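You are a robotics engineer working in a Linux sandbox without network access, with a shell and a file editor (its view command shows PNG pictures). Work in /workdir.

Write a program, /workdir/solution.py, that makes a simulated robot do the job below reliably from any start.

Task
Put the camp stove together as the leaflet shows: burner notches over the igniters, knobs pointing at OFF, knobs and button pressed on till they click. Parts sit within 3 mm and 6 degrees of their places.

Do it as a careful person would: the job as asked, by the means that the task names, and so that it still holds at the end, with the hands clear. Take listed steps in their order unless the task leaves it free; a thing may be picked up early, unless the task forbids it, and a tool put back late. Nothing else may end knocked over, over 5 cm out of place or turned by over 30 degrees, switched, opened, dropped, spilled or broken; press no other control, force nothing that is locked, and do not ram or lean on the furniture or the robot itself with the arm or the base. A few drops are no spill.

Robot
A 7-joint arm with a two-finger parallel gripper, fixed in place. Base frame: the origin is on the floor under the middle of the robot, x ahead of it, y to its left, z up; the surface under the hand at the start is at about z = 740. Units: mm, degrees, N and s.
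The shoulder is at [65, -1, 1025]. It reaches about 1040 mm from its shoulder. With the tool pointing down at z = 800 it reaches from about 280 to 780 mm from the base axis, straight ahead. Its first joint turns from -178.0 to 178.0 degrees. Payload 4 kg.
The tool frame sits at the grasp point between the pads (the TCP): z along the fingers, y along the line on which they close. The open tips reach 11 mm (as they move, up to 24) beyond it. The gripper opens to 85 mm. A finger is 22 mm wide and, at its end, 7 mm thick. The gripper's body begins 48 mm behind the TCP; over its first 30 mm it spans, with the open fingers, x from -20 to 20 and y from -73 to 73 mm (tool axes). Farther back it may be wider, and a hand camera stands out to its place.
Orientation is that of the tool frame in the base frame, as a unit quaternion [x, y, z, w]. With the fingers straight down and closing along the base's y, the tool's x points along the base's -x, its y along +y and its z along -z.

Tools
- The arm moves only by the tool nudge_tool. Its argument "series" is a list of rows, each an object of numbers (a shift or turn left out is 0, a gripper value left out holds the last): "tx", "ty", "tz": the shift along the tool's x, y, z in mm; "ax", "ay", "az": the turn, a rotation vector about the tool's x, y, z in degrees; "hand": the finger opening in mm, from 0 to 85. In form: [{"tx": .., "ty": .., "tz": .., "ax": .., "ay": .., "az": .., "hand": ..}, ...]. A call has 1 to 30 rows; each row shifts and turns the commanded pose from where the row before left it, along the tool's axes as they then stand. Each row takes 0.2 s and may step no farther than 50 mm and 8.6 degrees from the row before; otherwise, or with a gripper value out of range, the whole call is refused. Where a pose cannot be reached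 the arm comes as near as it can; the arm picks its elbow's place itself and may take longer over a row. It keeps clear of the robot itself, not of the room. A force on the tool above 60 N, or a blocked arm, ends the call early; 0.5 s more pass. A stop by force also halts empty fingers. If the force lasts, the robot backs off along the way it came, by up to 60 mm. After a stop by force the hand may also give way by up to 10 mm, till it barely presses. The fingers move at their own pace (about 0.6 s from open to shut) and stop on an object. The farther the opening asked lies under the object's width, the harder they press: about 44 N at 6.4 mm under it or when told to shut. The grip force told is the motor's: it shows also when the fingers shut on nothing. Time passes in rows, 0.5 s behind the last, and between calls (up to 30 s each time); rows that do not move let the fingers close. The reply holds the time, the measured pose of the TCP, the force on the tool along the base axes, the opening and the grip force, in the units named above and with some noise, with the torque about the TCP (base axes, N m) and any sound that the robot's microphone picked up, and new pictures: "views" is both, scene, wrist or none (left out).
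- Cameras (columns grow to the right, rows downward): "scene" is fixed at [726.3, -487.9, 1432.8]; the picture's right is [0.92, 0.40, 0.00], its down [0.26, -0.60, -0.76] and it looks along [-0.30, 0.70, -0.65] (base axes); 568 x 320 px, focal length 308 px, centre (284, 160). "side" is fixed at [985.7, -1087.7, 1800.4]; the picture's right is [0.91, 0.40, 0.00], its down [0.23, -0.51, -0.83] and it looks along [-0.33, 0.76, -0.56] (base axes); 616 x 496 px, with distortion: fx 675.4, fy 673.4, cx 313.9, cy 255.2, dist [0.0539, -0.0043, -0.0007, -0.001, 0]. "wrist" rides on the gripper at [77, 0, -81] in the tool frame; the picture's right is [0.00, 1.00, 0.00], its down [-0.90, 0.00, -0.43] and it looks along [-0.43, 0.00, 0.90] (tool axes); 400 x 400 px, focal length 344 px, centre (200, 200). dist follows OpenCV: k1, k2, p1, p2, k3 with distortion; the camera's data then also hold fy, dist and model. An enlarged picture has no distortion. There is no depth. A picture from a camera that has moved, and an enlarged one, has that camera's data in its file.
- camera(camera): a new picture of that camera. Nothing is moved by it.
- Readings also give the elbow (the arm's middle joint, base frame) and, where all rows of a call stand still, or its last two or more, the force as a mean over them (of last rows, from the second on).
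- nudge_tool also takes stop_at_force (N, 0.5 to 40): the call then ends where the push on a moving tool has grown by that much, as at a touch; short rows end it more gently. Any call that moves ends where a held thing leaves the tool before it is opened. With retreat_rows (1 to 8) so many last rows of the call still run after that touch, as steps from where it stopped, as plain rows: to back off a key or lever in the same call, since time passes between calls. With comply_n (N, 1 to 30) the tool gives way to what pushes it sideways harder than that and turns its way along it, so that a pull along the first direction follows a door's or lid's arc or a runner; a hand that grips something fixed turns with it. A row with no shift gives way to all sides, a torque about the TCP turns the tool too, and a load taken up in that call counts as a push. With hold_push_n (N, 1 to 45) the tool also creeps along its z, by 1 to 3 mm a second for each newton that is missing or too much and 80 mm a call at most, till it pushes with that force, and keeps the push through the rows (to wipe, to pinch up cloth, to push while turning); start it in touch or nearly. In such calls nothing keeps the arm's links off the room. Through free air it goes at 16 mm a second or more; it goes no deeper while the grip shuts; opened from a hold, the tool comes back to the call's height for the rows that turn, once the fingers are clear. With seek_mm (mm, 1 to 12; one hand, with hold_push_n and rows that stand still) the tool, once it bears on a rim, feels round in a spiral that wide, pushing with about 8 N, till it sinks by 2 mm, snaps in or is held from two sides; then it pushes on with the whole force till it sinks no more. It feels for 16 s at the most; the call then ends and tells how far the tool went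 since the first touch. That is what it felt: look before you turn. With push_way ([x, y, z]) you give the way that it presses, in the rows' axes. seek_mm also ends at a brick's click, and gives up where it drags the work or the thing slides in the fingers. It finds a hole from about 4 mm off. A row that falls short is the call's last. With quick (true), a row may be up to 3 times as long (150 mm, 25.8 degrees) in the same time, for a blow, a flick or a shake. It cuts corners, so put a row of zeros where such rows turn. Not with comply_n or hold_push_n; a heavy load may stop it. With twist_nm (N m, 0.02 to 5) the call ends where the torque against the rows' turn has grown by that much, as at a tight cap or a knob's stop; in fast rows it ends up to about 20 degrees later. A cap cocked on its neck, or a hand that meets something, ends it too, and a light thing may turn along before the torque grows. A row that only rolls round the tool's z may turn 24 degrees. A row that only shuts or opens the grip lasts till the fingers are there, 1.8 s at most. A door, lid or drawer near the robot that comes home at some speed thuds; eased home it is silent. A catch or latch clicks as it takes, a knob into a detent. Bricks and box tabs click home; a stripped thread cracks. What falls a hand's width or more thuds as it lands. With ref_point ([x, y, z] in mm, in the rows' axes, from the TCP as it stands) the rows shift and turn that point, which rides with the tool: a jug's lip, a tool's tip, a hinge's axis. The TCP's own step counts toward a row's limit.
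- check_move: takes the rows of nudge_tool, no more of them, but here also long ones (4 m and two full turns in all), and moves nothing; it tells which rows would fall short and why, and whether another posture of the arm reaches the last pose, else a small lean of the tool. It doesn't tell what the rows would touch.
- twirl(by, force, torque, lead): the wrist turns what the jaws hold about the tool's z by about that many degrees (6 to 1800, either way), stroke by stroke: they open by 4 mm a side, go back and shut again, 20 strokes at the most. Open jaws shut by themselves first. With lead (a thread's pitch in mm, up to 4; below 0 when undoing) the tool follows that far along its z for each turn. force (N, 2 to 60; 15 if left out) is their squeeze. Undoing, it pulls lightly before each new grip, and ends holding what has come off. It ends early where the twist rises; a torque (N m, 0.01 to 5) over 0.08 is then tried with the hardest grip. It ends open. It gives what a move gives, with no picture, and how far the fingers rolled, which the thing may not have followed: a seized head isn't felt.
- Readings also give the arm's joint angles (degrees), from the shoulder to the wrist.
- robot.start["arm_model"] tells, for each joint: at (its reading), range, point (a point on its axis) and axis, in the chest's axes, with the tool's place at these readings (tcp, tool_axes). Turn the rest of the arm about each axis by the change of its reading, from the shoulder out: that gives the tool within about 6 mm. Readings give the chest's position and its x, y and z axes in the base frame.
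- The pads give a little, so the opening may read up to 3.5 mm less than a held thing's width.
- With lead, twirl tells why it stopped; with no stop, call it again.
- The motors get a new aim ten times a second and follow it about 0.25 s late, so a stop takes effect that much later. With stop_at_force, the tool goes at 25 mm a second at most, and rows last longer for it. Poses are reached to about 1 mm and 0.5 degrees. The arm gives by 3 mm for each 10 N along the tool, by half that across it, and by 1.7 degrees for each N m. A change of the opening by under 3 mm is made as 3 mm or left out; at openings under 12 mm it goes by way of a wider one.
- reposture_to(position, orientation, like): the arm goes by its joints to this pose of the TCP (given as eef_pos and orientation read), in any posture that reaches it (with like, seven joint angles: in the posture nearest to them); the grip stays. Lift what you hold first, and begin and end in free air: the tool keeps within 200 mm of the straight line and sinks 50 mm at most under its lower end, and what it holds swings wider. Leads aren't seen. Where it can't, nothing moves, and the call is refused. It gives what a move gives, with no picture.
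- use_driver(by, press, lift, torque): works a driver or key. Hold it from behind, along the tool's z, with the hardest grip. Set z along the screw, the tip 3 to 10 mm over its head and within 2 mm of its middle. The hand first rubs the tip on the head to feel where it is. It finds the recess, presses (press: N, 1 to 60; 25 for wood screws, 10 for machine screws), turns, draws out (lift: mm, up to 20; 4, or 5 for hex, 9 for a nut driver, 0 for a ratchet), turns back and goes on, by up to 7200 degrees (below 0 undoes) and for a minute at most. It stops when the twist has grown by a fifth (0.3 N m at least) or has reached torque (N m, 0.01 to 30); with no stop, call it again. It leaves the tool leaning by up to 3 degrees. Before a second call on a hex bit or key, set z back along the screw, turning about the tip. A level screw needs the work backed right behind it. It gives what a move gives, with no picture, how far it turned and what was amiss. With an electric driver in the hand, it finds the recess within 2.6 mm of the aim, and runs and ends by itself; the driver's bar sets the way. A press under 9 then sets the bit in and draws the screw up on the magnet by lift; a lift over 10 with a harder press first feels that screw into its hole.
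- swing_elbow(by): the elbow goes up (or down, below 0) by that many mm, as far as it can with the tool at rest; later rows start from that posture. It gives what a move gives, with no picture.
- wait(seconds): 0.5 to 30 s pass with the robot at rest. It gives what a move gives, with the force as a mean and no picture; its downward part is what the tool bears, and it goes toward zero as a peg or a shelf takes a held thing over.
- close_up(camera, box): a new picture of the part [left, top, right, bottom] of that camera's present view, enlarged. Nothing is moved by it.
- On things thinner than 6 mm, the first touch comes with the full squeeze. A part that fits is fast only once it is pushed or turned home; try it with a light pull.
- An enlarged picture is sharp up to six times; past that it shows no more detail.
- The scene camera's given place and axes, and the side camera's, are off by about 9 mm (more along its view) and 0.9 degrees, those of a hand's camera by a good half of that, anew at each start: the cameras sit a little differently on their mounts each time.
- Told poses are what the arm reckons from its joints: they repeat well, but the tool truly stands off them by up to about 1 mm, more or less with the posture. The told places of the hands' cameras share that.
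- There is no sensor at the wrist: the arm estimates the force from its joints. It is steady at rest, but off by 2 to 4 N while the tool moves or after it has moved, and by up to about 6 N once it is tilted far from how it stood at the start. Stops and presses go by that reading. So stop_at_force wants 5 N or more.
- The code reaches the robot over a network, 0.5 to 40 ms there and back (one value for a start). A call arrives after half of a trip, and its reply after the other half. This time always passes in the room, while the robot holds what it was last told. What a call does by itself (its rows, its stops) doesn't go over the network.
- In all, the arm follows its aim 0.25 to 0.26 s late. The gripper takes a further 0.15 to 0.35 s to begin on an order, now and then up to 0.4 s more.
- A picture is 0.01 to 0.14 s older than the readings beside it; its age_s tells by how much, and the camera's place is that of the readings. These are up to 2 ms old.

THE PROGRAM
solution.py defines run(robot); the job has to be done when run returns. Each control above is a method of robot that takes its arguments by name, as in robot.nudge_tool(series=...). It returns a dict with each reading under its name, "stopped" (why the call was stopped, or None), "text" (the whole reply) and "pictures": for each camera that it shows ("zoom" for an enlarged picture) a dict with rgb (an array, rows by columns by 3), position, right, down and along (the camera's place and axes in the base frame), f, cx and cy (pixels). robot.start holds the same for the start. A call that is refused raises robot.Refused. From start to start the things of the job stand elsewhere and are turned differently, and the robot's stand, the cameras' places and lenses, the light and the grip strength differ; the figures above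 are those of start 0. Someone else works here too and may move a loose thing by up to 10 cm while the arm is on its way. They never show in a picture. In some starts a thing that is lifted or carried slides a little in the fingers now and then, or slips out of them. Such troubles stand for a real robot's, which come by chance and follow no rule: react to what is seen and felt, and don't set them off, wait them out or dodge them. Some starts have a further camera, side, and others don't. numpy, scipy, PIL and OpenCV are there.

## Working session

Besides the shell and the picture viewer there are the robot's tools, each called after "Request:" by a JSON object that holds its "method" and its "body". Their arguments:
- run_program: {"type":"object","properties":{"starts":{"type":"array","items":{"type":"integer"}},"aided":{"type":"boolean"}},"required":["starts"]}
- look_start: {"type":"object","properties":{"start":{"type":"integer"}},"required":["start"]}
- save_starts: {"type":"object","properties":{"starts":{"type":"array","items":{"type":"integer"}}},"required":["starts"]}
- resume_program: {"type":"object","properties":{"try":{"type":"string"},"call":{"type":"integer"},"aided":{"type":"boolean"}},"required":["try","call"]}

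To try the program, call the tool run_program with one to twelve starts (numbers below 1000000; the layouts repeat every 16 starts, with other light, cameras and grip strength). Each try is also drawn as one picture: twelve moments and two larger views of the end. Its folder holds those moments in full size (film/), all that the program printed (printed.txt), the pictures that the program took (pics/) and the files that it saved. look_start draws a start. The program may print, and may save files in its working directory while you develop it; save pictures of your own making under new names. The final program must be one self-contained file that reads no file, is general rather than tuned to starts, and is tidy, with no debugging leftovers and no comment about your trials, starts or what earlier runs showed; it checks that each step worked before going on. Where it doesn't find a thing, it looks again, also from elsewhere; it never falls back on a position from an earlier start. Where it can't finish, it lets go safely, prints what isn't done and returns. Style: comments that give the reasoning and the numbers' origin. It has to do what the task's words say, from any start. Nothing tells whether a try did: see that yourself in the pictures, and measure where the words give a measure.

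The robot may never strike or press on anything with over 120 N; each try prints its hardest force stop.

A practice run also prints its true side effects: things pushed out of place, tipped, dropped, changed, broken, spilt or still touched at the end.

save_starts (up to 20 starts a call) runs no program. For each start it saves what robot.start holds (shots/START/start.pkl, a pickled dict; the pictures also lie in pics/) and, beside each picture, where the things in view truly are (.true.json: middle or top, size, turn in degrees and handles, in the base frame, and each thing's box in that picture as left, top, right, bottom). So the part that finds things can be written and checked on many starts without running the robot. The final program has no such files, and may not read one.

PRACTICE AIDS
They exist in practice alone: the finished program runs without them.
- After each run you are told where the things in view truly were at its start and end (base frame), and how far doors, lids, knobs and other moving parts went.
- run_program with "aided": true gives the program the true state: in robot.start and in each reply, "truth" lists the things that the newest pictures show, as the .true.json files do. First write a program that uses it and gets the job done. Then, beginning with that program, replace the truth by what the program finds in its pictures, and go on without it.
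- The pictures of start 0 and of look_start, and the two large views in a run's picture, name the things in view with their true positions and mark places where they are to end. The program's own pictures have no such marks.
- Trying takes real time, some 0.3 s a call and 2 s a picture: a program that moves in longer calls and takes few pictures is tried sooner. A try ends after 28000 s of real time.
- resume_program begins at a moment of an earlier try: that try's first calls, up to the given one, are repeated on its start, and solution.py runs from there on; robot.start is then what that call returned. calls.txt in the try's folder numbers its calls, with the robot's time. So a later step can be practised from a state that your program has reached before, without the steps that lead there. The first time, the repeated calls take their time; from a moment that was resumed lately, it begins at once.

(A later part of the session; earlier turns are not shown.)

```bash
    """Pull a shape's edges on to those of the pictures, by robust least squares.

    The pose stays near expected (else near itself) as far as doubt says: three shifts and
    three turns, about axes that are given in the shape's frame. windows are the search
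    widths in mm, round by round. With mount_too the pictures' mount is fitted as well.
    """
    expected = pose if expected is None else expected
    doubt = np.concatenate([doubt, MOUNT_DOUBT if mount_too else []])
    mount = pictures[0].mount
    away = inv(expected @ axes) @ pose @ axes
    state = np.concatenate([away[:3, 3], turn_of(away), mount[:3, 3], turn_of(mount)])
    state = state[:len(doubt)]

    def placed(values):
        thing = expected @ axes @ frame(values[:3], values[3:6]) @ inv(axes)
        return thing, frame(values[6:9], values[9:]) if mount_too else mount

    for window in windows:
        pose, mount = placed(state)
        probes = [placed(state + 1e-3 * unit) for unit in np.eye(len(state))]
        rows, shown, matched = [], 0, 0
        for picture in pictures:
            picture.mount = mount
            which, normals = picture.edges(shape, pose, bodies)
            if len(which) < 12:
                continue
            points = shape.points[which]
            pixels, scale = picture.project(carry(pose, points)), picture.scale(carry(pose, points))
            reach = max(1.5, window * scale)
            gaps = picture.nearest_edges(pixels, normals, reach)
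            slopes = [((picture.project(carry(thing, points), picture.told @ other) - pixels)
                       * normals).sum(1) / 1e-3 for thing, other in probes]
            # Errors along an edge go together, so a picture counts as 60 points at most.
            noise = max(0.35, 0.06 * scale)
            trust = np.full(len(gaps), min(1.0, 60 / len(gaps)) / noise ** 2)
            softness = np.full(len(gaps), max(noise, 0.3 * reach))
            rows.append(np.column_stack([gaps, trust, softness] + slopes)[~np.isnan(gaps)])
            shown += len(gaps)
            matched += (np.abs(gaps) < max(0.9, 0.25 * scale)).sum()
        if shown < 12:
            return Fit(pose)
        rows, change = np.vstack(rows), np.zeros(len(state))
        (gaps, trust, softness), slopes = rows[:, :3].T, rows[:, 3:]
        for _ in range(6):
            weighted = slopes.T * trust / (1 + ((gaps - slopes @ change) / softness) ** 2)
            normal = weighted @ slopes + np.diag(doubt ** -2.0)
            change = np.linalg.solve(normal, weighted @ gaps - state / doubt ** 2)
        state = state + change
    pose, mount = placed(state)
    for picture in pictures:
        picture.mount = mount
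    return Fit(pose, matched / shown, np.sqrt(np.diag(inv(normal)))[:6])


def peaks(scores, count, apart):
    """The indices of a map's highest values, at least apart cells from each other."""
    scores = scores.astype(np.float32)
    for _ in range(count):
        row, column = np.unravel_index(scores.argmax(), scores.shape)
        yield row, column
        cv2.circle(scores, (int(column), int(row)), int(apart), -1e9, -1)


def green_plates(picture, centre, half, z, cell):
    """(score, pose) of the places where a green plate of the stove's size shows."""
    red, green, blue = cv2.GaussianBlur(picture.rgb.astype(np.float32) + 4, (0, 0), 1).T
    # The enamel has half as much green again as red; table and wall have less than red.
    greenness = np.clip((np.log(green / np.maximum(red, 0.9 * blue)).T - 0.03) / 0.15, 0, 1)
    plan, points, _ = picture.from_above(greenness, centre, half, z + STOVE_TOP, cell)
    patch = np.dstack(np.meshgrid(steps(290, cell), steps(290, cell)))
    yaws, maps = np.arange(0, 180, 3), []
    for yaw in yaws:
        beyond = (np.abs(patch @ level(yaw=yaw)[:2, :2]) - STOVE_HALF).max(2)
        plate, border = beyond < 0, (beyond >= 0) & (beyond < 40)
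        kernel = plate / plate.sum() - border / border.sum()
        maps.append(cv2.filter2D(plan, -1, kernel, borderType=cv2.BORDER_CONSTANT))
    best, which = np.max(maps, 0), np.argmax(maps, 0)
    return [(best[at], level((*points[at][:2], z), yaws[which[at]]))
            for at in peaks(best, 2, 300 / cell) if best[at] > 0.2]


def spot_rings(picture, kinds, z, bodies):
    """(score, kind, place) wherever the circles of a kind of part show on the level z."""
    cell = 1.0
    centre = picture.ground(z)
    half = min(300.0, 0.62 * picture.size[0] / picture.scale(centre[None]))

    @functools.lru_cache(None)
    def field_at(height):
        plan, points, valid = picture.from_above(picture.image, centre, half, z + height, cell)
        coarse = points[::5, ::5]
        clear = picture.unhidden(coarse.reshape(-1, 3), bodies).reshape(coarse.shape[:2])
        clear = cv2.resize(clear.astype(np.uint8), valid.shape, interpolation=cv2.INTER_NEAREST)
        return spread(edge_field(plan, valid & (clear > 0))[0], 1.2), points

    spots = []
    for kind in kinds:
        scores = 0
        for radius, height in kind.rings:
            field, points = field_at(height)
            x, y = np.meshgrid(steps(radius + 2, cell), steps(radius + 2, cell))
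            ring = np.maximum(0, 1 - np.abs(np.hypot(x, y) - radius) / cell)
            angle = 2 * np.arctan2(y, x)
            for channel, wave in enumerate((np.cos(angle), np.sin(angle))):
                scores += cv2.filter2D(field[..., channel], -1, ring * wave / ring.sum(),
                                       borderType=cv2.BORDER_CONSTANT) / len(kind.rings)
        spots += [(float(scores[at]), kind, np.array([*points[at][:2], z]))
                  for at in peaks(scores, 3, kind.radius / cell) if scores[at] > 0.2]
    return spots
EOF
cat > 3_arm.py <<'EOF'


# --------------------------------------------------------------------------------- arm

def signed_angle(start, end, axis):
    return np.degrees(np.arctan2(np.cross(start, end) @ axis, start @ end))


class Arm:
    """Moves to poses, takes pictures and keeps the last readings."""

    def __init__(self, robot):
        self.robot, self.reading = robot, robot.start
        self.mount = np.eye(4)
        model = robot.start['arm_model']
        joints = np.array(model['point']) + robot.start['chest position']
        self.shoulder = np.array([*joints[0, :2], joints[1, 2]])
        self.upper, self.fore = norm(joints[3] - joints[1]), norm(joints[5] - joints[3])
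        self.hand = norm(np.subtract(model['tcp'], model['point'][5]))

    @property
    def pose(self):
        turn = Rotation.from_quat(self.reading['orientation']).as_rotvec()
        return frame(self.reading['eef_pos'], np.degrees(turn))

    @property
    def opening(self):
        return self.reading['gripper_width']

    def posture(self, pose):
        """The seven joint angles that reach a pose with the elbow straight up, or None."""
        wrist = pose[:3, 3] - self.hand * pose[:3, 2] - self.shoulder
        span, out = norm(wrist), np.hypot(*wrist[:2])
        bend = (span ** 2 - self.upper ** 2 - self.fore ** 2) / (2 * self.upper * self.fore)
        if abs(bend) > 1 or out < 200:
            return None
        elbow = np.arccos(bend)
        pitch = np.arctan2(out, wrist[2]) - np.arcsin(self.fore * np.sin(elbow) / span)
        radial = np.array([*wrist[:2] / out, 0])
        forearm = np.sin(pitch + elbow) * radial + np.cos(pitch + elbow) * UP
        hinge = np.cross(forearm, pose[:3, 2])
        return np.array([azimuth(wrist), np.degrees(pitch), 0, np.degrees(elbow),
                         signed_angle(np.cross(UP, radial), hinge, -forearm),
                         np.degrees(np.arctan2(norm(hinge), forearm @ pose[:3, 2])),
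                         signed_angle(hinge, -pose[:3, 1], -pose[:3, 2])])

    def strain(self, pose):
        """A cost that grows towards the joints' ends, a straight elbow or a straight wrist."""
        joints = self.posture(pose)
        if joints is None:
            return np.inf
        base, _, _, elbow, roll, wrist, spin = np.abs(joints)
        if not (20 < elbow < 142 and 16 < wrist < 112 and spin < 166 and base < 165 and roll < 80):
            return np.inf
        return sum(max(0.0, excess) ** 2 for excess in (
            (48 - elbow) / 16, (elbow - 130) / 10, (35 - wrist) / 15, (spin - 135) / 25))

    def path(self, start, end, step, spin=None):
        """Poses from start to end, a row apart, that never wind the wrist past its stop.

        The tool's yaw is counted from the direction in which the arm points, on the
        branch that the last joint is on (spin is its reading at the start).
        """
        ends = []
        for pose, last in ((start, spin), (end, None)):
            if last is None:
                joints = self.posture(pose)
                last = 0.0 if joints is None else joints[6]
            outward = azimuth(pose[:3, 3] - self.shoulder)
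            yaw = outward + last + wrap(yaw_of(pose) - outward - last)
            lean = turn_of(inv(pointing_down((0, 0, 0), yaw)) @ pose)
            ends.append(np.concatenate([pose[:3, 3], [yaw], lean]))
        way = ends[1] - ends[0]
        count = max(1, int(np.ceil(max(norm(way[:3]) / step, (abs(way[3]) + norm(way[4:])) / 8))))
        between = (ends[0] + way * (k + 1) / count for k in range(count))
        return [pointing_down(at[:3], at[3]) @ frame(turn=at[4:]) for at in between]

    def nudge(self, rows, **options):
        self.reading = self.robot.nudge_tool(series=rows, **options)
        return self.reading['stopped']

    def rows(self, poses):
        rows = []
        for before, after in zip([self.pose] + poses, poses):
            step = inv(before) @ after
            values = np.concatenate([step[:3, 3], turn_of(step)])
            rows.append(dict(zip(('tx', 'ty', 'tz', 'ax', 'ay', 'az'), values.tolist())))
        return rows

    def route(self, pose, step):
        return self.rows(self.path(self.pose, pose, step, self.reading['joint angles'][6]))

    def move(self, pose, step=45.0, opening=None):
        """Go to a pose through free air; a last still row lets the arm come to rest."""
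        rows = self.route(pose, step) + [{}]
        if opening is not None:
            rows[0]['hand'] = float(opening)
        for first in range(0, len(rows), 30):
            if self.nudge(rows[first:first + 30]):
                raise Trouble('a move was stopped: ' + self.reading['stopped'])
        if norm(self.pose[:3, 3] - pose[:3, 3]) > 6:
            raise Trouble('the arm fell short of a pose')

    def settle(self, pose):
        """Friction leaves the arm up to 1 mm off; send it after what is missing."""
        for _ in range(3):
            miss = inv(self.pose) @ pose
            if norm(miss[:2, 3]) < 0.35 and norm(turn_of(miss)) < 0.25:
                return
            self.move(pose)

    def feel(self, pose, step, force=8.0):
        """Go to a pose and stop at a touch. The force reads up to 4 N off in motion."""
        stopped = self.nudge(self.route(pose, step)[:30], stop_at_force=force)
        return bool(stopped)

    def grip(self, opening):
        self.nudge([{'hand': float(opening)}, {}, {}])

    def raise_elbow(self, pose):
        """Go to a pose by the joints, which undoes the elbow's sideways drift."""
        quaternion = Rotation.from_matrix(pose[:3, :3]).as_quat()
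        try:
            self.reading = self.robot.reposture_to(
                position=pose[:3, 3].tolist(), orientation=quaternion.tolist(),
                like=self.posture(pose).tolist())
        except self.robot.Refused:
            self.move(pose)

    def picture(self, camera='wrist'):
        data = self.robot.camera(camera=camera)['pictures'][camera]
        return Picture(data, self.mount, self.opening) if camera == 'wrist' else Picture(data)

    def close_up(self, points, margin):
        """An enlarged picture of the hand camera round some points, margin mm wider."""
        view = self.robot.start['pictures']['wrist']
        size = view['rgb'].shape[0]
        seen = carry(inv(self.pose @ CAMERA @ self.mount), points)
        pixels = np.clip(seen[:, :2] / seen[:, 2:] * view['f'] + [view['cx'], view['cy']], 0, size)
        half = np.ptp(pixels, axis=0).max() / 2 + margin * view['f'] / seen[:, 2].mean()
        half = np.clip(half, size / 12, size / 2)  # six times is the sharpest it gets
        middle = np.clip((pixels.min(0) + pixels.max(0)) / 2, half, size - half)
        box = np.concatenate([middle - half, middle + half]).clip(0, size).tolist()
        reply = self.robot.close_up(camera='wrist', box=box)
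        return Picture(reply['pictures']['zoom'], self.mount, self.opening)
EOF
cat > 4_scene.py <<'EOF'


# ------------------------------------------------------------------ what lies where

TABLE_Z = 740.0  # as the task tells it; the stove's fit refines it
SAFE_HEIGHT = 150.0  # of the fingertips over the table: 40 mm above seated pan supports


class Part:
    """A part and where it was last seen; once it is home, its pose on the stove."""

    def __init__(self, kind, pose):
        self.kind, self.pose, self.on_stove = kind, pose, None


class Bench:
    """The stove, the parts round it, and the ways of looking at them."""

    def __init__(self, arm):
        self.arm = arm
        self.stove = None
        self.front = None
        self.parts = []

    @property
    def table(self):
        return TABLE_Z if self.stove is None else self.stove[2, 3]

    def set_stove(self, pose):
        self.stove = pose
        for part in self.parts:
            if part.on_stove is not None:
                part.pose = pose @ part.on_stove

    def bodies(self, *without):
        """The (shape, pose) of the stove and all parts but the given ones."""
        return [(STOVE, self.stove)] + [(part.kind.shape, part.pose) for part in self.parts
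                                        if part not in without]

    def trespass(self, pose):
        """How far the hand and wrist stick out of the space that the job takes up.

        Leaflets stand 55 mm or more behind the stove, and a wall may run beside the table,
        so only the space over the stove and the parts is known to be free.
        """
        if self.front is None:
            return 0.0
        into = inv(self.front)
        low, high = np.array([-520.0, -np.inf]), np.array([520.0, STOVE_HALF[1] + 35])
        for part in self.parts:
            middle = carry(into, part.pose[:3, 3])[:2]
            low = np.minimum(low, middle - max(part.kind.radius, 50))
            high = np.maximum(high, middle + max(part.kind.radius, 50))
        points = carry(into @ pose, hand_shape(40).points)[:, :2]
        return max(0.0, (low - points).max(), (points - high).max())

    def cost(self, pose):
        """How awkward a tool pose is for the arm and for the room."""
        strain = self.arm.strain(pose)
        return strain + (self.trespass(pose) / 15) ** 2 if np.isfinite(strain) else strain

    def travel(self, pose, opening=None):
        """Go to a pose with an empty hand, by a way above everything on the table."""
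        arm, floor = self.arm, self.table + SAFE_HEIGHT + tip_depth(0)
        if arm.pose[2, 3] < floor - 5:
            arm.move(self.lifted(arm.pose, floor))
        above = self.lifted(pose, floor)
        arm.move(above, opening=opening)
        if abs(arm.reading['joint angles'][2]) > 40:
            arm.raise_elbow(above)
        if above[2, 3] > pose[2, 3]:
            arm.move(pose, 30)

    def lifted(self, pose, z):
        """A pose raised to z, and drawn in as far as the arm needs to reach it up there."""
        pose = shifted(pose, UP * max(0.0, z - pose[2, 3]))
        inward = (self.arm.shoulder - pose[:3, 3]) * [1, 1, 0]
        for _ in range(20):
            joints = self.arm.posture(pose)
            if norm(inward) < 400 or (joints is not None and joints[3] > 18):
                break
            pose = shifted(pose, 4 * inward / norm(inward))
        return pose

    def viewpoint(self, target, distance, spin=None, slant=0.0):
        """A tool pose whose camera has target in its middle, about slant off the vertical.

        spin is the wished yaw of the tool from the arm's direction; else the present one.
        """
        outward = azimuth(target - self.arm.shoulder)
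        pull = 1 / 60 if spin is None else 1 / 20
        spin = self.arm.reading['joint angles'][6] if spin is None else spin
        options = []
        for turn, tilt, share in grid(range(-160, 161, 20), (-10, 0, 12, 25, 35, 45), (1, 0.85)):
            pose = pointing_down((0, 0, 0), outward + turn, tilt)
            camera = pose @ CAMERA
            pose[:3, 3] = target - share * distance * camera[:3, 2] - camera[:3, 3]
            askew = (CAMERA_TILT - tilt - slant) / 12
            cost = self.cost(pose) + askew ** 2 + abs(turn - spin) * pull + 10 * (1 - share)
            options.append((cost, pose))
        cost, pose = min(options, key=lambda option: option[0])
        if not np.isfinite(cost):
            raise Trouble('a place is too far away to be looked at')
        return pose

    def look(self, target, distance, spin=None, slant=0.0):
        """Go to a viewpoint, with the fingers wide open and so out of the picture's middle."""
        self.travel(self.viewpoint(np.array(target, float), distance, spin, slant), 85)

    # ---- the stove

    def fit_stove(self, guesses, picture, span, turn, held=()):
        """The stove's pose in a picture, up to span mm and turn degrees from a guess."""
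        bodies = self.bodies()[1:] + list(held)
        while True:
            step = max(0.8, span / 8)
            turns = steps(turn, step / 3)
            shifts = grid(steps(span, step), steps(span, step), [0])
            ranked = rank_poses(STOVE, [guess @ level(yaw=yaw) for guess in guesses for yaw in turns],
                                shifts, picture, bodies, 0.7 * step)
            if not ranked:
                return Fit(guesses[0])
            if step < 1.3:
                return refine(STOVE, ranked[0][1], [picture], bodies, (9, 9, 1.5, 0.1, 0.1, 3),
                              (2.0, 1.2, 0.6, 0.4, 0.4))
            guesses, span, turn = [ranked[0][1]], 2 * step, step / 2

    def stove_below(self, place):
        """Look down on a place; the stove's pose and the picture if it stands there."""
        self.look((*place[:2], self.table + STOVE_TOP), 430, spin=0)
        picture = self.arm.picture()
        for _, pose in green_plates(picture, picture.ground(self.table), 420, self.table, 5):
            fit = self.fit_stove([pose, pose @ level(yaw=180)], picture, 24, 4)
            if fit.quality > 0.4:
                return fit.pose, picture
        return None

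    def find_stove(self, pictures):
        """Check the green plates that the fixed cameras show; else sweep the hand round."""
        plates = [plate for picture in pictures
                  for plate in green_plates(picture, (0, 0), 1000, self.table, 10)]
        places = [pose[:3, 3] for _, pose in sorted(plates, key=lambda plate: -plate[0])]
        outward = azimuth(self.arm.pose[:3, 3])
        places += [level(yaw=outward + turn)[:3, 0] * 620 for turn in (0, -35, 35, -70, 70)]
        for place in places:
            if 350 < norm(place[:2]) < 900:
                found = self.stove_below(place)
                if found:
                    self.set_stove(found[0])
                    return found[1]
        raise Trouble('the stove was not found')

    def calibrate(self, first):
        """Fit the hand camera's mount to views of the stove from all round."""
        away = self.stove[:3, 1] @ (self.stove[:3, 3] - self.arm.shoulder) > 0
        self.front = self.stove @ level(yaw=0 if away else 180)
        pictures, poses = [first], [self.stove]
        for x, spin, slant in ((60, -120, 25), (0, 0, 25), (-60, 120, 25)):
            self.look(carry(self.front, (x, -30, STOVE_TOP)), 290, spin, slant)
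            pictures.append(self.arm.picture())
            poses.append(self.fit_stove([self.stove], pictures[-1], 24, 2).pose)
        # Each view alone puts the stove a few mm elsewhere; wide windows bring them together.
        pose = level((*np.median([pose[:2, 3] for pose in poses], 0), TABLE_Z), yaw_of(self.stove))
        fit = refine(STOVE, pose, pictures, [], (20, 20, 0.5, 0.03, 0.03, 3),
                     (8, 6, 4, 3, 2, 1, 0.6, 0.6), mount_too=True)
        if fit.quality < 0.45:
            raise Trouble('the views of the stove do not agree')
        self.arm.mount = first.mount
        self.set_stove(fit.pose)
        self.front = fit.pose @ level(yaw=0 if away else 180)
        return pictures
EOF
cat > ../dev/t_survey.py <<'EOF'

def run(robot):
    import time
    t0=time.process_time()
    arm=Arm(robot); b=Bench(arm)
    P=arm.pose; out=azimuth(P[:3,3]-arm.shoulder)
    arm.raise_elbow(pointing_down(P[:3,3],out+90))
    print(arm.reading['joint angles'],arm.reading['clock'])
    pics=[Picture(d) for n,d in robot.start['pictures'].items()]
    first=b.find_stove(pics)
    print('stove',b.stove[:3,3].round(1),round(yaw_of(b.stove),2),arm.reading['clock'])
    b.calibrate(first)
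    print('stove',b.stove[:3,3].round(1),round(yaw_of(b.stove),2),'mount',arm.mount[:3,3].round(2),turn_of(arm.mount).round(2),arm.reading['clock'])
    np.savez('cal.npz',stove=b.stove,mount=arm.mount,front=b.front)
    for x,y in ((-370,40),(-400,-190),(-130,-220),(130,-220),(410,-190),(390,40)):
        b.look(carry(b.front,(x,y,0)),400,spin=0)
        arm.picture()
        print(arm.reading['joint angles'],arm.reading['clock'])
    print('cpu',time.process_time()-t0)
EOF
cd ..; cat src/[1-4]*.py dev/t_survey.py > solution.py; python3 -c "
import solution as S, pickle, numpy as np, time
for s in range(16):
    d=pickle.load(open(f'shots/{s}/start.pkl','rb')); t=time.time()
    pl=[(round(float(a),2),n,p[:2,3].round().tolist(),round(S.yaw_of(p))) for n,x in d['pictures'].items() for a,p in S.green_plates(S.Picture(x),(0,0),1000,740,10)]
    print(s,sorted(pl)[::-1][:3],round(time.time()-t,1))
class R: start=d
a=S.Arm(R); print(a.posture(S.pointing_down((444.4,375.7,1093.7),47,25.5)).round(1), a.posture(S.pointing_down((400,350,1050),47+100,-10)).round(1), S.CAMERA.round(3))
"
```

```text
0 [(0.78, 'scene', [490.0, 380.0], 135), (0.72, 'side', [460.0, 390.0], 138), (0.61, 'wrist', [450.0, 400.0], 138)] 0.4
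1 [(0.81, 'side', [380.0, 490.0], 132), (0.8, 'scene', [420.0, 480.0], 135), (0.54, 'wrist', [420.0, 480.0], 135)] 0.4
2 [(0.76, 'side', [430.0, 380.0], 132), (0.71, 'scene', [440.0, 430.0], 129), (0.61, 'wrist', [420.0, 430.0], 129)] 0.4
3 [(0.83, 'scene', [510.0, 390.0], 135), (0.81, 'side', [490.0, 420.0], 135), (0.62, 'side', [-320.0, -380.0], 132)] 0.4
4 [(0.8, 'scene', [610.0, 400.0], 141), (0.64, 'side', [600.0, 430.0], 141), (0.21, 'wrist', [370.0, 440.0], 90)] 0.4
5 [(0.78, 'side', [540.0, -70.0], 93), (0.76, 'scene', [520.0, -80.0], 93), (0.59, 'wrist', [530.0, -50.0], 90)] 0.4
6 [(0.83, 'scene', [540.0, 320.0], 135), (0.77, 'side', [530.0, 330.0], 135), (0.68, 'wrist', [540.0, 360.0], 138)] 0.4
7 [(0.71, 'scene', [520.0, 450.0], 135), (0.65, 'side', [490.0, 490.0], 135), (0.55, 'side', [-200.0, -550.0], 24)] 0.4
8 [(0.79, 'side', [560.0, 430.0], 132), (0.79, 'scene', [550.0, 440.0], 132), (0.48, 'wrist', [550.0, 400.0], 156)] 0.4
9 [(0.8, 'scene', [580.0, 410.0], 138), (0.78, 'side', [550.0, 410.0], 135), (0.34, 'wrist', [560.0, 290.0], 0)] 0.4
10 [(0.81, 'side', [540.0, 320.0], 138), (0.74, 'scene', [540.0, 320.0], 138), (0.53, 'scene', [-230.0, -600.0], 135)] 0.4
11 [(0.74, 'side', [470.0, 530.0], 138), (0.67, 'scene', [470.0, 570.0], 135), (0.3, 'wrist', [480.0, 410.0], 0)] 0.4
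12 [(0.82, 'scene', [470.0, 460.0], 138), (0.79, 'side', [460.0, 480.0], 135), (0.52, 'wrist', [430.0, 470.0], 135)] 0.4
13 [(0.8, 'side', [450.0, 520.0], 135), (0.79, 'scene', [450.0, 500.0], 135), (0.4, 'wrist', [440.0, 510.0], 132)] 0.4
14 [(0.8, 'side', [420.0, 400.0], 141), (0.79, 'scene', [420.0, 400.0], 141), (0.55, 'wrist', [430.0, 390.0], 141)] 0.4
15 [(0.82, 'scene', [600.0, 430.0], 132), (0.71, 'side', [590.0, 390.0], 132), (0.59, 'scene', [-120.0, -490.0], 138)] 0.4
[43.5 13.2  0.  88.1 -1.9 53.2  4.3] [52.1 23.9  0.  76.1 10.1 79.3 93. ] [[  0.     -0.903  -0.43   76.8  ]
 [  1.      0.      0.      0.   ]
 [  0.     -0.43    0.903 -80.5  ]
 [  0.      0.      0.      1.   ]]
```

```bash
cd /workdir; ls -la . src dev runs; cat src/1_shapes.py
```

```text
.:
total 80
drwxr-xr-x  8 agent agent  4096 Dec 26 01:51 .
drwxr-xr-x 22 root  root   4096 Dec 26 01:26 ..
drwxr-xr-x  2 agent agent  4096 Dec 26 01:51 dev
drwxr-xr-x  2 agent agent  4096 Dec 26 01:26 pics
drwxr-xr-x  6 agent agent  4096 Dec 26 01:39 runs
drwxr-xr-x 18 agent agent  4096 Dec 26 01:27 shots
-rw-r--r--  1 agent agent 45193 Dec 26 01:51 solution.py
drwxr-xr-x  2 agent agent  4096 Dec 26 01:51 src
drwxr-xr-x  3 agent agent  4096 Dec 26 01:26 start0

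dev:
total 76
drwxr-xr-x 2 agent agent 4096 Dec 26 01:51 .
drwxr-xr-x 8 agent agent 4096 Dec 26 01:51 ..
-rw-r--r-- 1 agent agent 2880 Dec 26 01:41 ba.py
-rw-r--r-- 1 agent agent 2216 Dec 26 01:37 ba_parts.py
-rw-r--r-- 1 agent agent 2048 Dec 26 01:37 ba_parts2.py
-rw-r--r-- 1 agent agent 2718 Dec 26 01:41 ba_parts3.py
-rw-r--r-- 1 agent agent 2069 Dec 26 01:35 ba_stove.py
-rw-r--r-- 1 agent agent 1980 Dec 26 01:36 ba_stove2.py
-rw-r--r-- 1 agent agent 3127 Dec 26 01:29 base.py
-rw-r--r-- 1 agent agent  890 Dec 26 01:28 e1.py
-rw-r--r-- 1 agent agent 1036 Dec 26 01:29 e2.py
-rw-r--r-- 1 agent agent 2385 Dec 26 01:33 e3.py
-rw-r--r-- 1 agent agent 1759 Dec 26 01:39 e4.py
-rw-r--r-- 1 agent agent 1049 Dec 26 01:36 g_stove.pkl
-rw-r--r-- 1 agent agent 1015 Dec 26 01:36 g_stove2.pkl
-rw-r--r-- 1 agent agent  787 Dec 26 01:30 mont.py
-rw-r--r-- 1 agent agent 1718 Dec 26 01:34 off.py
-rw-r--r-- 1 agent agent  935 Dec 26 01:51 t_survey.py
-rw-r--r-- 1 agent agent 2555 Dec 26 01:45 teeth.py

runs:
total 24
drwxr-xr-x 6 agent agent 4096 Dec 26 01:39 .
drwxr-xr-x 8 agent agent 4096 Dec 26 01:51 ..
drwxr-xr-x 4 agent agent 4096 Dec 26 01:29 002_start0
drwxr-xr-x 4 agent agent 4096 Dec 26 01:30 003_start0
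drwxr-xr-x 4 agent agent 4096 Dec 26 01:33 004_start0
drwxr-xr-x 4 agent agent 4096 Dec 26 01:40 005_start0

src:
total 56
drwxr-xr-x 2 agent agent  4096 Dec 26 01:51 .
drwxr-xr-x 8 agent agent  4096 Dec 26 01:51 ..
-rw-r--r-- 1 agent agent 16227 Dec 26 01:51 1_shapes.py
-rw-r--r-- 1 agent agent 13099 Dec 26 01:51 2_vision.py
-rw-r--r-- 1 agent agent  6931 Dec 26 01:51 3_arm.py
-rw-r--r-- 1 agent agent  8001 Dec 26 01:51 4_scene.py
"""Put the camp stove together in the order of its leaflet.

Drip bowls, burner heads, flame caps, pan supports, knobs, igniter button.

Everything is found by laying edge models of the stove and its parts over pictures of the
hand camera. A held part and its seat are measured from one and the same pose just above
the seat, so that errors of the arm and of the camera's mount cancel. Each part is felt
home by force and looked at again before the next one is fetched.

Units are mm, degrees, N and s. Poses are 4 x 4 matrices in the robot's base frame.
"""
import functools
import itertools

import cv2
import numpy as np
from scipy.spatial.transform import Rotation


class Trouble(Exception):
    """A step did not work out; the message says what was seen or felt."""


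# ---------------------------------------------------------------------------- geometry

UP = np.array([0.0, 0.0, 1.0])
inv = np.linalg.inv
norm = np.linalg.norm


def frame(place=(0, 0, 0), turn=(0, 0, 0)):
    """A pose from a place and a rotation vector."""
    pose = np.eye(4)
    pose[:3, :3] = cv2.Rodrigues(np.radians(np.asarray(turn, float)))[0]
    pose[:3, 3] = place
    return pose


def level(place=(0, 0, 0), yaw=0.0):
    return frame(place, (0, 0, yaw))


def pointing_down(place, yaw, tilt=0.0):
    """A tool pose with x towards yaw; a tilt swings the fingers to the camera's side."""
    return level(place, yaw) @ np.diag([1.0, -1, -1, 1]) @ frame(turn=(0, tilt, 0))


def shifted(pose, by):
    return frame(by) @ pose


def carry(pose, points):
    """Points of a pose's own frame, in the frame that the pose is given in."""
    return np.asarray(points, float) @ pose[:3, :3].T + pose[:3, 3]


def turn_of(pose):
    return np.degrees(Rotation.from_matrix(pose[:3, :3]).as_rotvec())


def azimuth(vector):
    return np.degrees(np.arctan2(vector[1], vector[0]))


def yaw_of(pose):
    return azimuth(pose[:, 0])


def tilt_of(pose):
    return np.degrees(np.arccos(np.clip(pose[2, 2], -1, 1)))


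def wrap(angle, period=360.0):
    return (angle + period / 2) % period - period / 2


def steps(span, step):
    """Offsets from -span to span that include zero."""
    count = int(round(span / step))
    return np.arange(-count, count + 1) * step


def grid(*axes):
    return np.array(list(itertools.product(*axes)), float)


# ------------------------------------------------------------------------------ shapes

# An edge shows from everywhere, only where its outer side faces the eye (the foot of a
# wall), or only where it faces away (a rounded edge, which is sharp as an outline alone).
ALWAYS, FACING, AWAY = 0, 1, -1


class Shape:
    """The edges that a thing shows, and upright tubes and boxes that fill its body."""

    def __init__(self, spacing=1.5):
        self.spacing = spacing
        self.points = np.zeros((0, 3))
        self.tangents = np.zeros((0, 3))
        self.sides = np.zeros(0)
        self.tubes = []
        self.boxes = []

    def _add(self, points, tangents, side):
        self.points = np.vstack([self.points, points])
        self.tangents = np.vstack([self.tangents, tangents])
        self.sides = np.append(self.sides, np.full(len(points), side))

    def circle(self, radius, z, side=ALWAYS, at=(0, 0), count=None):
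        count = count or max(16, int(2 * np.pi * radius / self.spacing))
        angle = (np.arange(count) + 0.5) * 2 * np.pi / count
        cos, sin = np.cos(angle), np.sin(angle)
        points = np.column_stack([at[0] + radius * cos, at[1] + radius * sin, 0 * cos + z])
        self._add(points, np.column_stack([-sin, cos, 0 * cos]), side)

    def line(self, start, end, side=ALWAYS, spacing=None):
        """A straight edge; its outer side is on the right, seen from above."""
        start, way = np.array(start, float), np.subtract(end, start)
        count = max(2, int(norm(way) / (spacing or self.spacing)))
        along = (np.arange(count)[:, None] + 0.5) / count
        self._add(start + along * way, np.tile(way / norm(way), (count, 1)), side)

    def rectangle(self, x0, x1, half, z, side=ALWAYS, yaw=0.0, corner=0.0, spacing=None):
        """A level rectangle along x, turned by yaw, without its rounded corners."""
        corners = carry(level(yaw=yaw),
                        [(x0, -half, z), (x1, -half, z), (x1, half, z), (x0, half, z)])
        for start, end in zip(corners, np.roll(corners, -1, 0)):
            cut = corner * (end - start) / norm(end - start)
            self.line(start + cut, end - cut, side, spacing)

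    def tube(self, inner, outer, z0, z1, at=(0, 0)):
        self.tubes.append((np.array(at, float), inner, outer, z0, z1))

    def box(self, low, high, yaw=0.0):
        pose = level(yaw=yaw) @ frame(np.add(low, high) / 2)
        self.boxes.append((inv(pose), np.abs(np.subtract(high, low)) / 2))

    def hides(self, eye, points):
        """Which of the points lie behind or in the body, seen from eye."""
        skin = 0.2  # keeps an edge from being hidden by the very body it lies on
        hidden = np.zeros(len(points), bool)
        ray = eye - points + 1e-9
        for at, inner, outer, z0, z1 in self.tubes:
            ends = (np.array([[z0 + skin], [z1 - skin]]) - points[:, 2]) / ray[:, 2]
            first, last = np.clip(np.sort(ends, 0), 0, 1)
            start, way = points[:, :2] - at, ray[:, :2]
            nearest = np.clip(-(start * way).sum(1) / (way * way).sum(1), first, last)
            radii = [norm(start + t[:, None] * way, axis=1) for t in (nearest, first, last)]
            hidden |= ((last > first) & (radii[0] < outer - skin)
                       & (np.maximum(radii[1], radii[2]) > inner + skin))
        for into, half in self.boxes:
            start, way = carry(into, points), ray @ into[:3, :3].T
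            ends = np.sort([(skin - half - start) / way, (half - skin - start) / way], 0)
            hidden |= np.maximum(ends[0].max(1), 0) < np.minimum(ends[1].min(1), 1)
        return hidden

    def distance(self, points):
        """The least distance of the points from the body; below zero inside it."""
        excesses = [np.abs(carry(into, points)) - half for into, half in self.boxes]
        for at, inner, outer, z0, z1 in self.tubes:
            radius, z = norm(points[:, :2] - at, axis=1), points[:, 2]
            beside = np.maximum(radius - outer, inner - radius) if inner else radius - outer
            excesses.append(np.column_stack([beside, np.maximum(z - z1, z0 - z)]))
        return min((norm(np.maximum(e, 0), axis=1) + np.minimum(e.max(1), 0)).min()
                   for e in excesses)


# The kit's dimensions were triangulated with the hand camera, to about 0.2 mm. A thing's
# origin is the middle of its underside. The stove's x runs along its front towards the
# small burner and its y to its back, which is where the OFF marks lie from the stems.
STOVE_HALF = np.array([210.0, 135.0])
STOVE_TOP = 70.0
STEM_FOOT, STEM_TOP = 73.0, 83.5
LARGE, SMALL = (-103.0, 35.0), (103.0, 35.0)
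LEFT_STEM, MIDDLE_STEM, RIGHT_STEM = (-103.0, -98.0), (0.0, -98.0), (103.0, -98.0)
LEG_RADIUS = 86.0
DIAGONALS = (45, 135, 225, 315)


def stove_shape():
    shape = Shape(3.0)
    shape.rectangle(-STOVE_HALF[0], STOVE_HALF[0], STOVE_HALF[1], STOVE_TOP, spacing=7)
    shape.box((*-STOVE_HALF, 0), (*STOVE_HALF, STOVE_TOP))
    shape.box((-7, 135, 20), (7, 152, 50))  # gas inlet
    for burner, well, pedestal in ((LARGE, 60.1, 22.0), (SMALL, 50.1, 15.0)):
        shape.circle(well, STOVE_TOP, at=burner)
        shape.circle(pedestal, STOVE_TOP, at=burner, count=48)
        shape.circle(8.25, 81.3, at=burner, count=24)  # the jet and its chamfer
        shape.circle(10.0, 79.4, at=burner, count=24)
        shape.tube(0, 10.0, STOVE_TOP, 79.4, burner)
        shape.tube(0, 8.25, 79.0, 81.3, burner)
        igniter = (burner[0], burner[1] - pedestal - 4)
        shape.circle(2.25, 77.3, at=igniter, count=8)
        for yaw in DIAGONALS:
            socket = burner + level(yaw=yaw)[:2, 0] * LEG_RADIUS
            shape.circle(8.45, 77.0, at=socket, count=24)
            shape.circle(8.45, STOVE_TOP, FACING, at=socket, count=24)
            shape.circle(4.75, 77.0, at=socket)
            shape.tube(4.75, 8.45, STOVE_TOP, 77.0, socket)
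    for stem in (LEFT_STEM, MIDDLE_STEM, RIGHT_STEM):
        shape.circle(7.85, STEM_FOOT, at=stem, count=36)
        shape.circle(2.3, STEM_TOP, at=stem, count=12)
        shape.circle(3.5, STEM_FOOT, FACING, at=stem)
        shape.tube(0, 3.5, STEM_FOOT, STEM_TOP - 1.2, stem)
    return shape


def bowl_shape(rim, hole):
    """A floor with a hole, a cone, a flat flange and an upright lip 2.5 mm thick."""
    shape = Shape(3.0)
    for radius, z in ((rim, 26.7), (rim - 2.5, 26.7), (rim - 11.5, 18.7), (rim - 16.6, 2.7),
                      (hole, 2.7)):
        shape.circle(radius, z)
    shape.circle(rim - 2.5, 18.9, AWAY)
    shape.tube(rim - 2.5, rim, 16.5, 26.7)
    shape.tube(rim - 11.5, rim, 16.5, 18.7)
    shape.tube(rim - 14, rim - 10, 2.7, 11)
    shape.tube(hole, rim - 14, 0, 2.7)
    return shape


def head_shape(radius):
    """A toothed ring with a chamfered boss; the notch, 7.1 mm wide, lies towards -y."""
    shape, boss, half = Shape(), radius - 7.25, 3.55
    shape.circle(radius, 0, FACING)
    shape.circle(boss, 14, FACING)
    shape.circle(boss, 18.5)
    shape.circle(boss - 1.5, 20)
    shape.circle(10.6, 20)
    back, mouth = -radius + 6.8, -np.sqrt(radius ** 2 - half ** 2)
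    for x in (-half, half):
        shape.line((x, back, 14), (x, mouth, 14), spacing=0.3)
    shape.line((-half, back, 14), (half, back, 14), spacing=0.6)
    shape.tube(10.6, boss, 0, 18.5)
    shape.tube(10.6, boss - 1.5, 18, 20)
    shape.tube(10.6, radius, 0, 14)
    return shape


def puck_shape(radius, height, chamfer):
    """A flame cap or the button: a cylinder with a chamfered top."""
    shape = Shape(radius / 16)
    shape.circle(radius, 0, FACING)
    shape.circle(radius, height - chamfer)
    shape.circle(radius - chamfer, height)
    shape.tube(0, radius, 0, height - chamfer)
    shape.tube(0, radius - chamfer, 0, height)
    return shape


def support_shape():
    """A ring on four legs, each with a prong on top that points inwards."""
    shape = Shape(4.0)
    shape.circle(89.4, 22.5)
    shape.circle(82.4, 22.5)
    shape.circle(89.4, 16, FACING)
    shape.circle(82.4, 16, AWAY)
    shape.tube(82.4, 89.4, 16, 22.5)
    for yaw in DIAGONALS:
        leg = level(yaw=yaw)[:2, 0] * LEG_RADIUS
        shape.rectangle(34.3, 88.6, 2.75, 40.2, AWAY, yaw, 1.0, spacing=1.5)
        shape.rectangle(34.3, 81.0, 2.75, 30.6, FACING, yaw, 1.0, spacing=1.5)
        shape.circle(3.9, 1.2, FACING, at=leg)
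        shape.box((34.3, -2.75, 30.6), (88.6, 2.75, 40.2), yaw)
        shape.tube(0, 3.9, 1.2, 32, leg)
    return shape


def knob_shape():
    """A disc with a bar across it; the white pointer on the bar lies towards +y."""
    shape = Shape(1.2)
    shape.circle(18.8, 0.2, FACING)
    shape.circle(18.6, 12.4)
    shape.circle(17.4, 13.5)
    shape.rectangle(-17.6, 17.6, 5.75, 26.3, AWAY, 90, 2.0)
    shape.rectangle(3.1, 18.1, 1.5, 27.5, ALWAYS, 90, 0.2, spacing=0.6)
    shape.tube(0, 18.6, 0, 12.4)
    shape.tube(0, 17.4, 12, 13.5)
    shape.box((-5.75, -17.6, 13), (5.75, 17.6, 26.3))
    return shape


STOVE = stove_shape()

# The hand camera as the robot tells it; its true mount is measured at the start.
CAMERA_TILT = 25.48
CAMERA = frame((76.8, 0, -80.5), (0, -CAMERA_TILT, 0)) @ level(yaw=90)
PAD_HALF = 11.0


def tip_depth(opening):
    """How far the fingertips reach beyond the TCP, as felt by touching a table."""
    return np.interp(opening, (0, 12, 25, 45, 60, 70, 85), (23.4, 24, 23.4, 21.1, 18.5, 16, 10.7))


@functools.lru_cache(None)
def hand_shape(opening):
    """Boxes round fingers, links, camera and wrist; its points cover their undersides."""
    shape, half, tip = Shape(), opening / 2, tip_depth(opening)
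    blocks = [((-20, -73, -110), (20, 73, -52)), ((-58, -18, -120), (-35, 18, -80)),
              ((-48, -48, -360), (48, 48, -95))]
    for side in (-1, 1):
        blocks += [((-PAD_HALF, side * half, tip - 16), (PAD_HALF, side * (half + 7.5), tip)),
                   ((-12, side * half, tip - 40), (12, side * (half + 12), tip - 16)),
                   ((-20, side * half, -52), (20, side * (half + 31), tip - 38))]
    for low, high in blocks:
        shape.box(low, high)
    blocks += [((60, -22, -110), (102, 22, -76)), ((40, -45, -175), (92, 45, -120))]
    for low, high in blocks:
        xs, ys = (np.linspace(a, b, int(abs(b - a) / 11) + 2) for a, b in zip(low[:2], high[:2]))
        shape.points = np.vstack([shape.points, grid(xs, ys, high[2:]),
                                  grid(*zip(low[:2], high[:2]), low[2:])])
    return shape


class Kind:
    """What is known of one sort of part.

    shape, radius, height: its model and its outer size.
    rings: the (radius, z) of the circles by which it is spotted from afar.
    period: the turn after which it looks the same again; 0 for a round part.
    look: 'dark', 'red' or 'metal'.
    width, band: the thickness that the fingers take, and between which heights.
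    offset: how far from the part's axis that lies (a lip or a ring), else 0.
    yaws: the directions of the tool's x, in the part's frame, that it can be held with.
    seat_z: the height of its underside when it is home; lead: how far above that it first
    meets the stove; clicks: whether it has to be pressed on.
    """

    def __init__(self, name, shape, radius, height, rings, period, look, width, band, offset,
                 yaws, seat_z, lead, clicks=False):
        self.name, self.shape, self.radius, self.height = name, shape, radius, height
        self.rings, self.period, self.look = rings, period, look
        self.width, self.band, self.offset, self.yaws = width, band, offset, yaws
        self.seat_z, self.lead, self.clicks = seat_z, lead, clicks


ALL_ROUND = range(0, 360, 15)


def bowl_kind(name, rim, hole):
    # The flange's underside, 16.5 mm up, comes to lie on the stove's top.
    return Kind(name, bowl_shape(rim, hole), rim, 26.7,
                [(rim - 1.2, 27), (rim - 11.5, 20), (rim - 16.6, 3), (hole, 3)], 0, 'metal',
                2.5, (20.0, 26.7), rim - 1.25, ALL_ROUND, STOVE_TOP - 16.5, 28)


def head_kind(name, radius):
    # The notch stays within 55 degrees of the camera's side: in view, and off the pads.
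    return Kind(name, head_shape(radius), radius, 20,
                [(radius - 1, 14), (radius - 8, 20), (10.6, 20)], 360, 'metal',
                2 * radius, (2.5, 14), 0, range(-145, -34, 10), STOVE_TOP, 11.3)


def cap_kind(name, radius):
    # Its recess goes over the head's boss, 6 mm high.
    return Kind(name, puck_shape(radius, 11, 1.5), radius, 11, [(radius, 10)], 0, 'dark',
                2 * radius, (1.5, 9.5), 0, ALL_ROUND, STOVE_TOP + 14, 6)


LARGE_BOWL = bowl_kind('large drip bowl', 67.3, 32.9)
SMALL_BOWL = bowl_kind('small drip bowl', 57.3, 25.9)
LARGE_HEAD = head_kind('large burner head', 29.0)
SMALL_HEAD = head_kind('small burner head', 22.0)
LARGE_CAP = cap_kind('large flame cap', 29.5)
SMALL_CAP = cap_kind('small flame cap', 22.5)
# The ring is held at least 15 degrees off a leg, so that the pads clear the prong.
SUPPORT = Kind('pan support', support_shape(), 90, 41, [(89.4, 20), (82.4, 20)], 90, 'dark',
               7.0, (9.0, 22.5), 85.9, [a for a in ALL_ROUND if a % 90 != 45], STOVE_TOP, 7)
KNOB = Kind('knob', knob_shape(), 18.8, 27.5, [(18.6, 10)], 360, 'dark',
            11.5, (15.0, 26.3), 0, (90, 270), STEM_FOOT, STEM_TOP - STEM_FOOT, clicks=True)
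BUTTON = Kind('igniter button', puck_shape(10, 18, 2), 10, 18, [(10, 14)], 0, 'red',
              20.0, (3.0, 16), 0, ALL_ROUND, STEM_FOOT, STEM_TOP - STEM_FOOT, clicks=True)

# The leaflet's steps 2 to 7. Every part goes on unturned in the stove's frame, which puts
# the notches over the igniters, the legs into the sockets and the pointers at OFF.
STEPS = [(LARGE_BOWL, LARGE), (SMALL_BOWL, SMALL), (LARGE_HEAD, LARGE), (SMALL_HEAD, SMALL),
         (LARGE_CAP, LARGE), (SMALL_CAP, SMALL), (SUPPORT, LARGE), (SUPPORT, SMALL),
         (KNOB, LEFT_STEM), (KNOB, RIGHT_STEM), (BUTTON, MIDDLE_STEM)]
```

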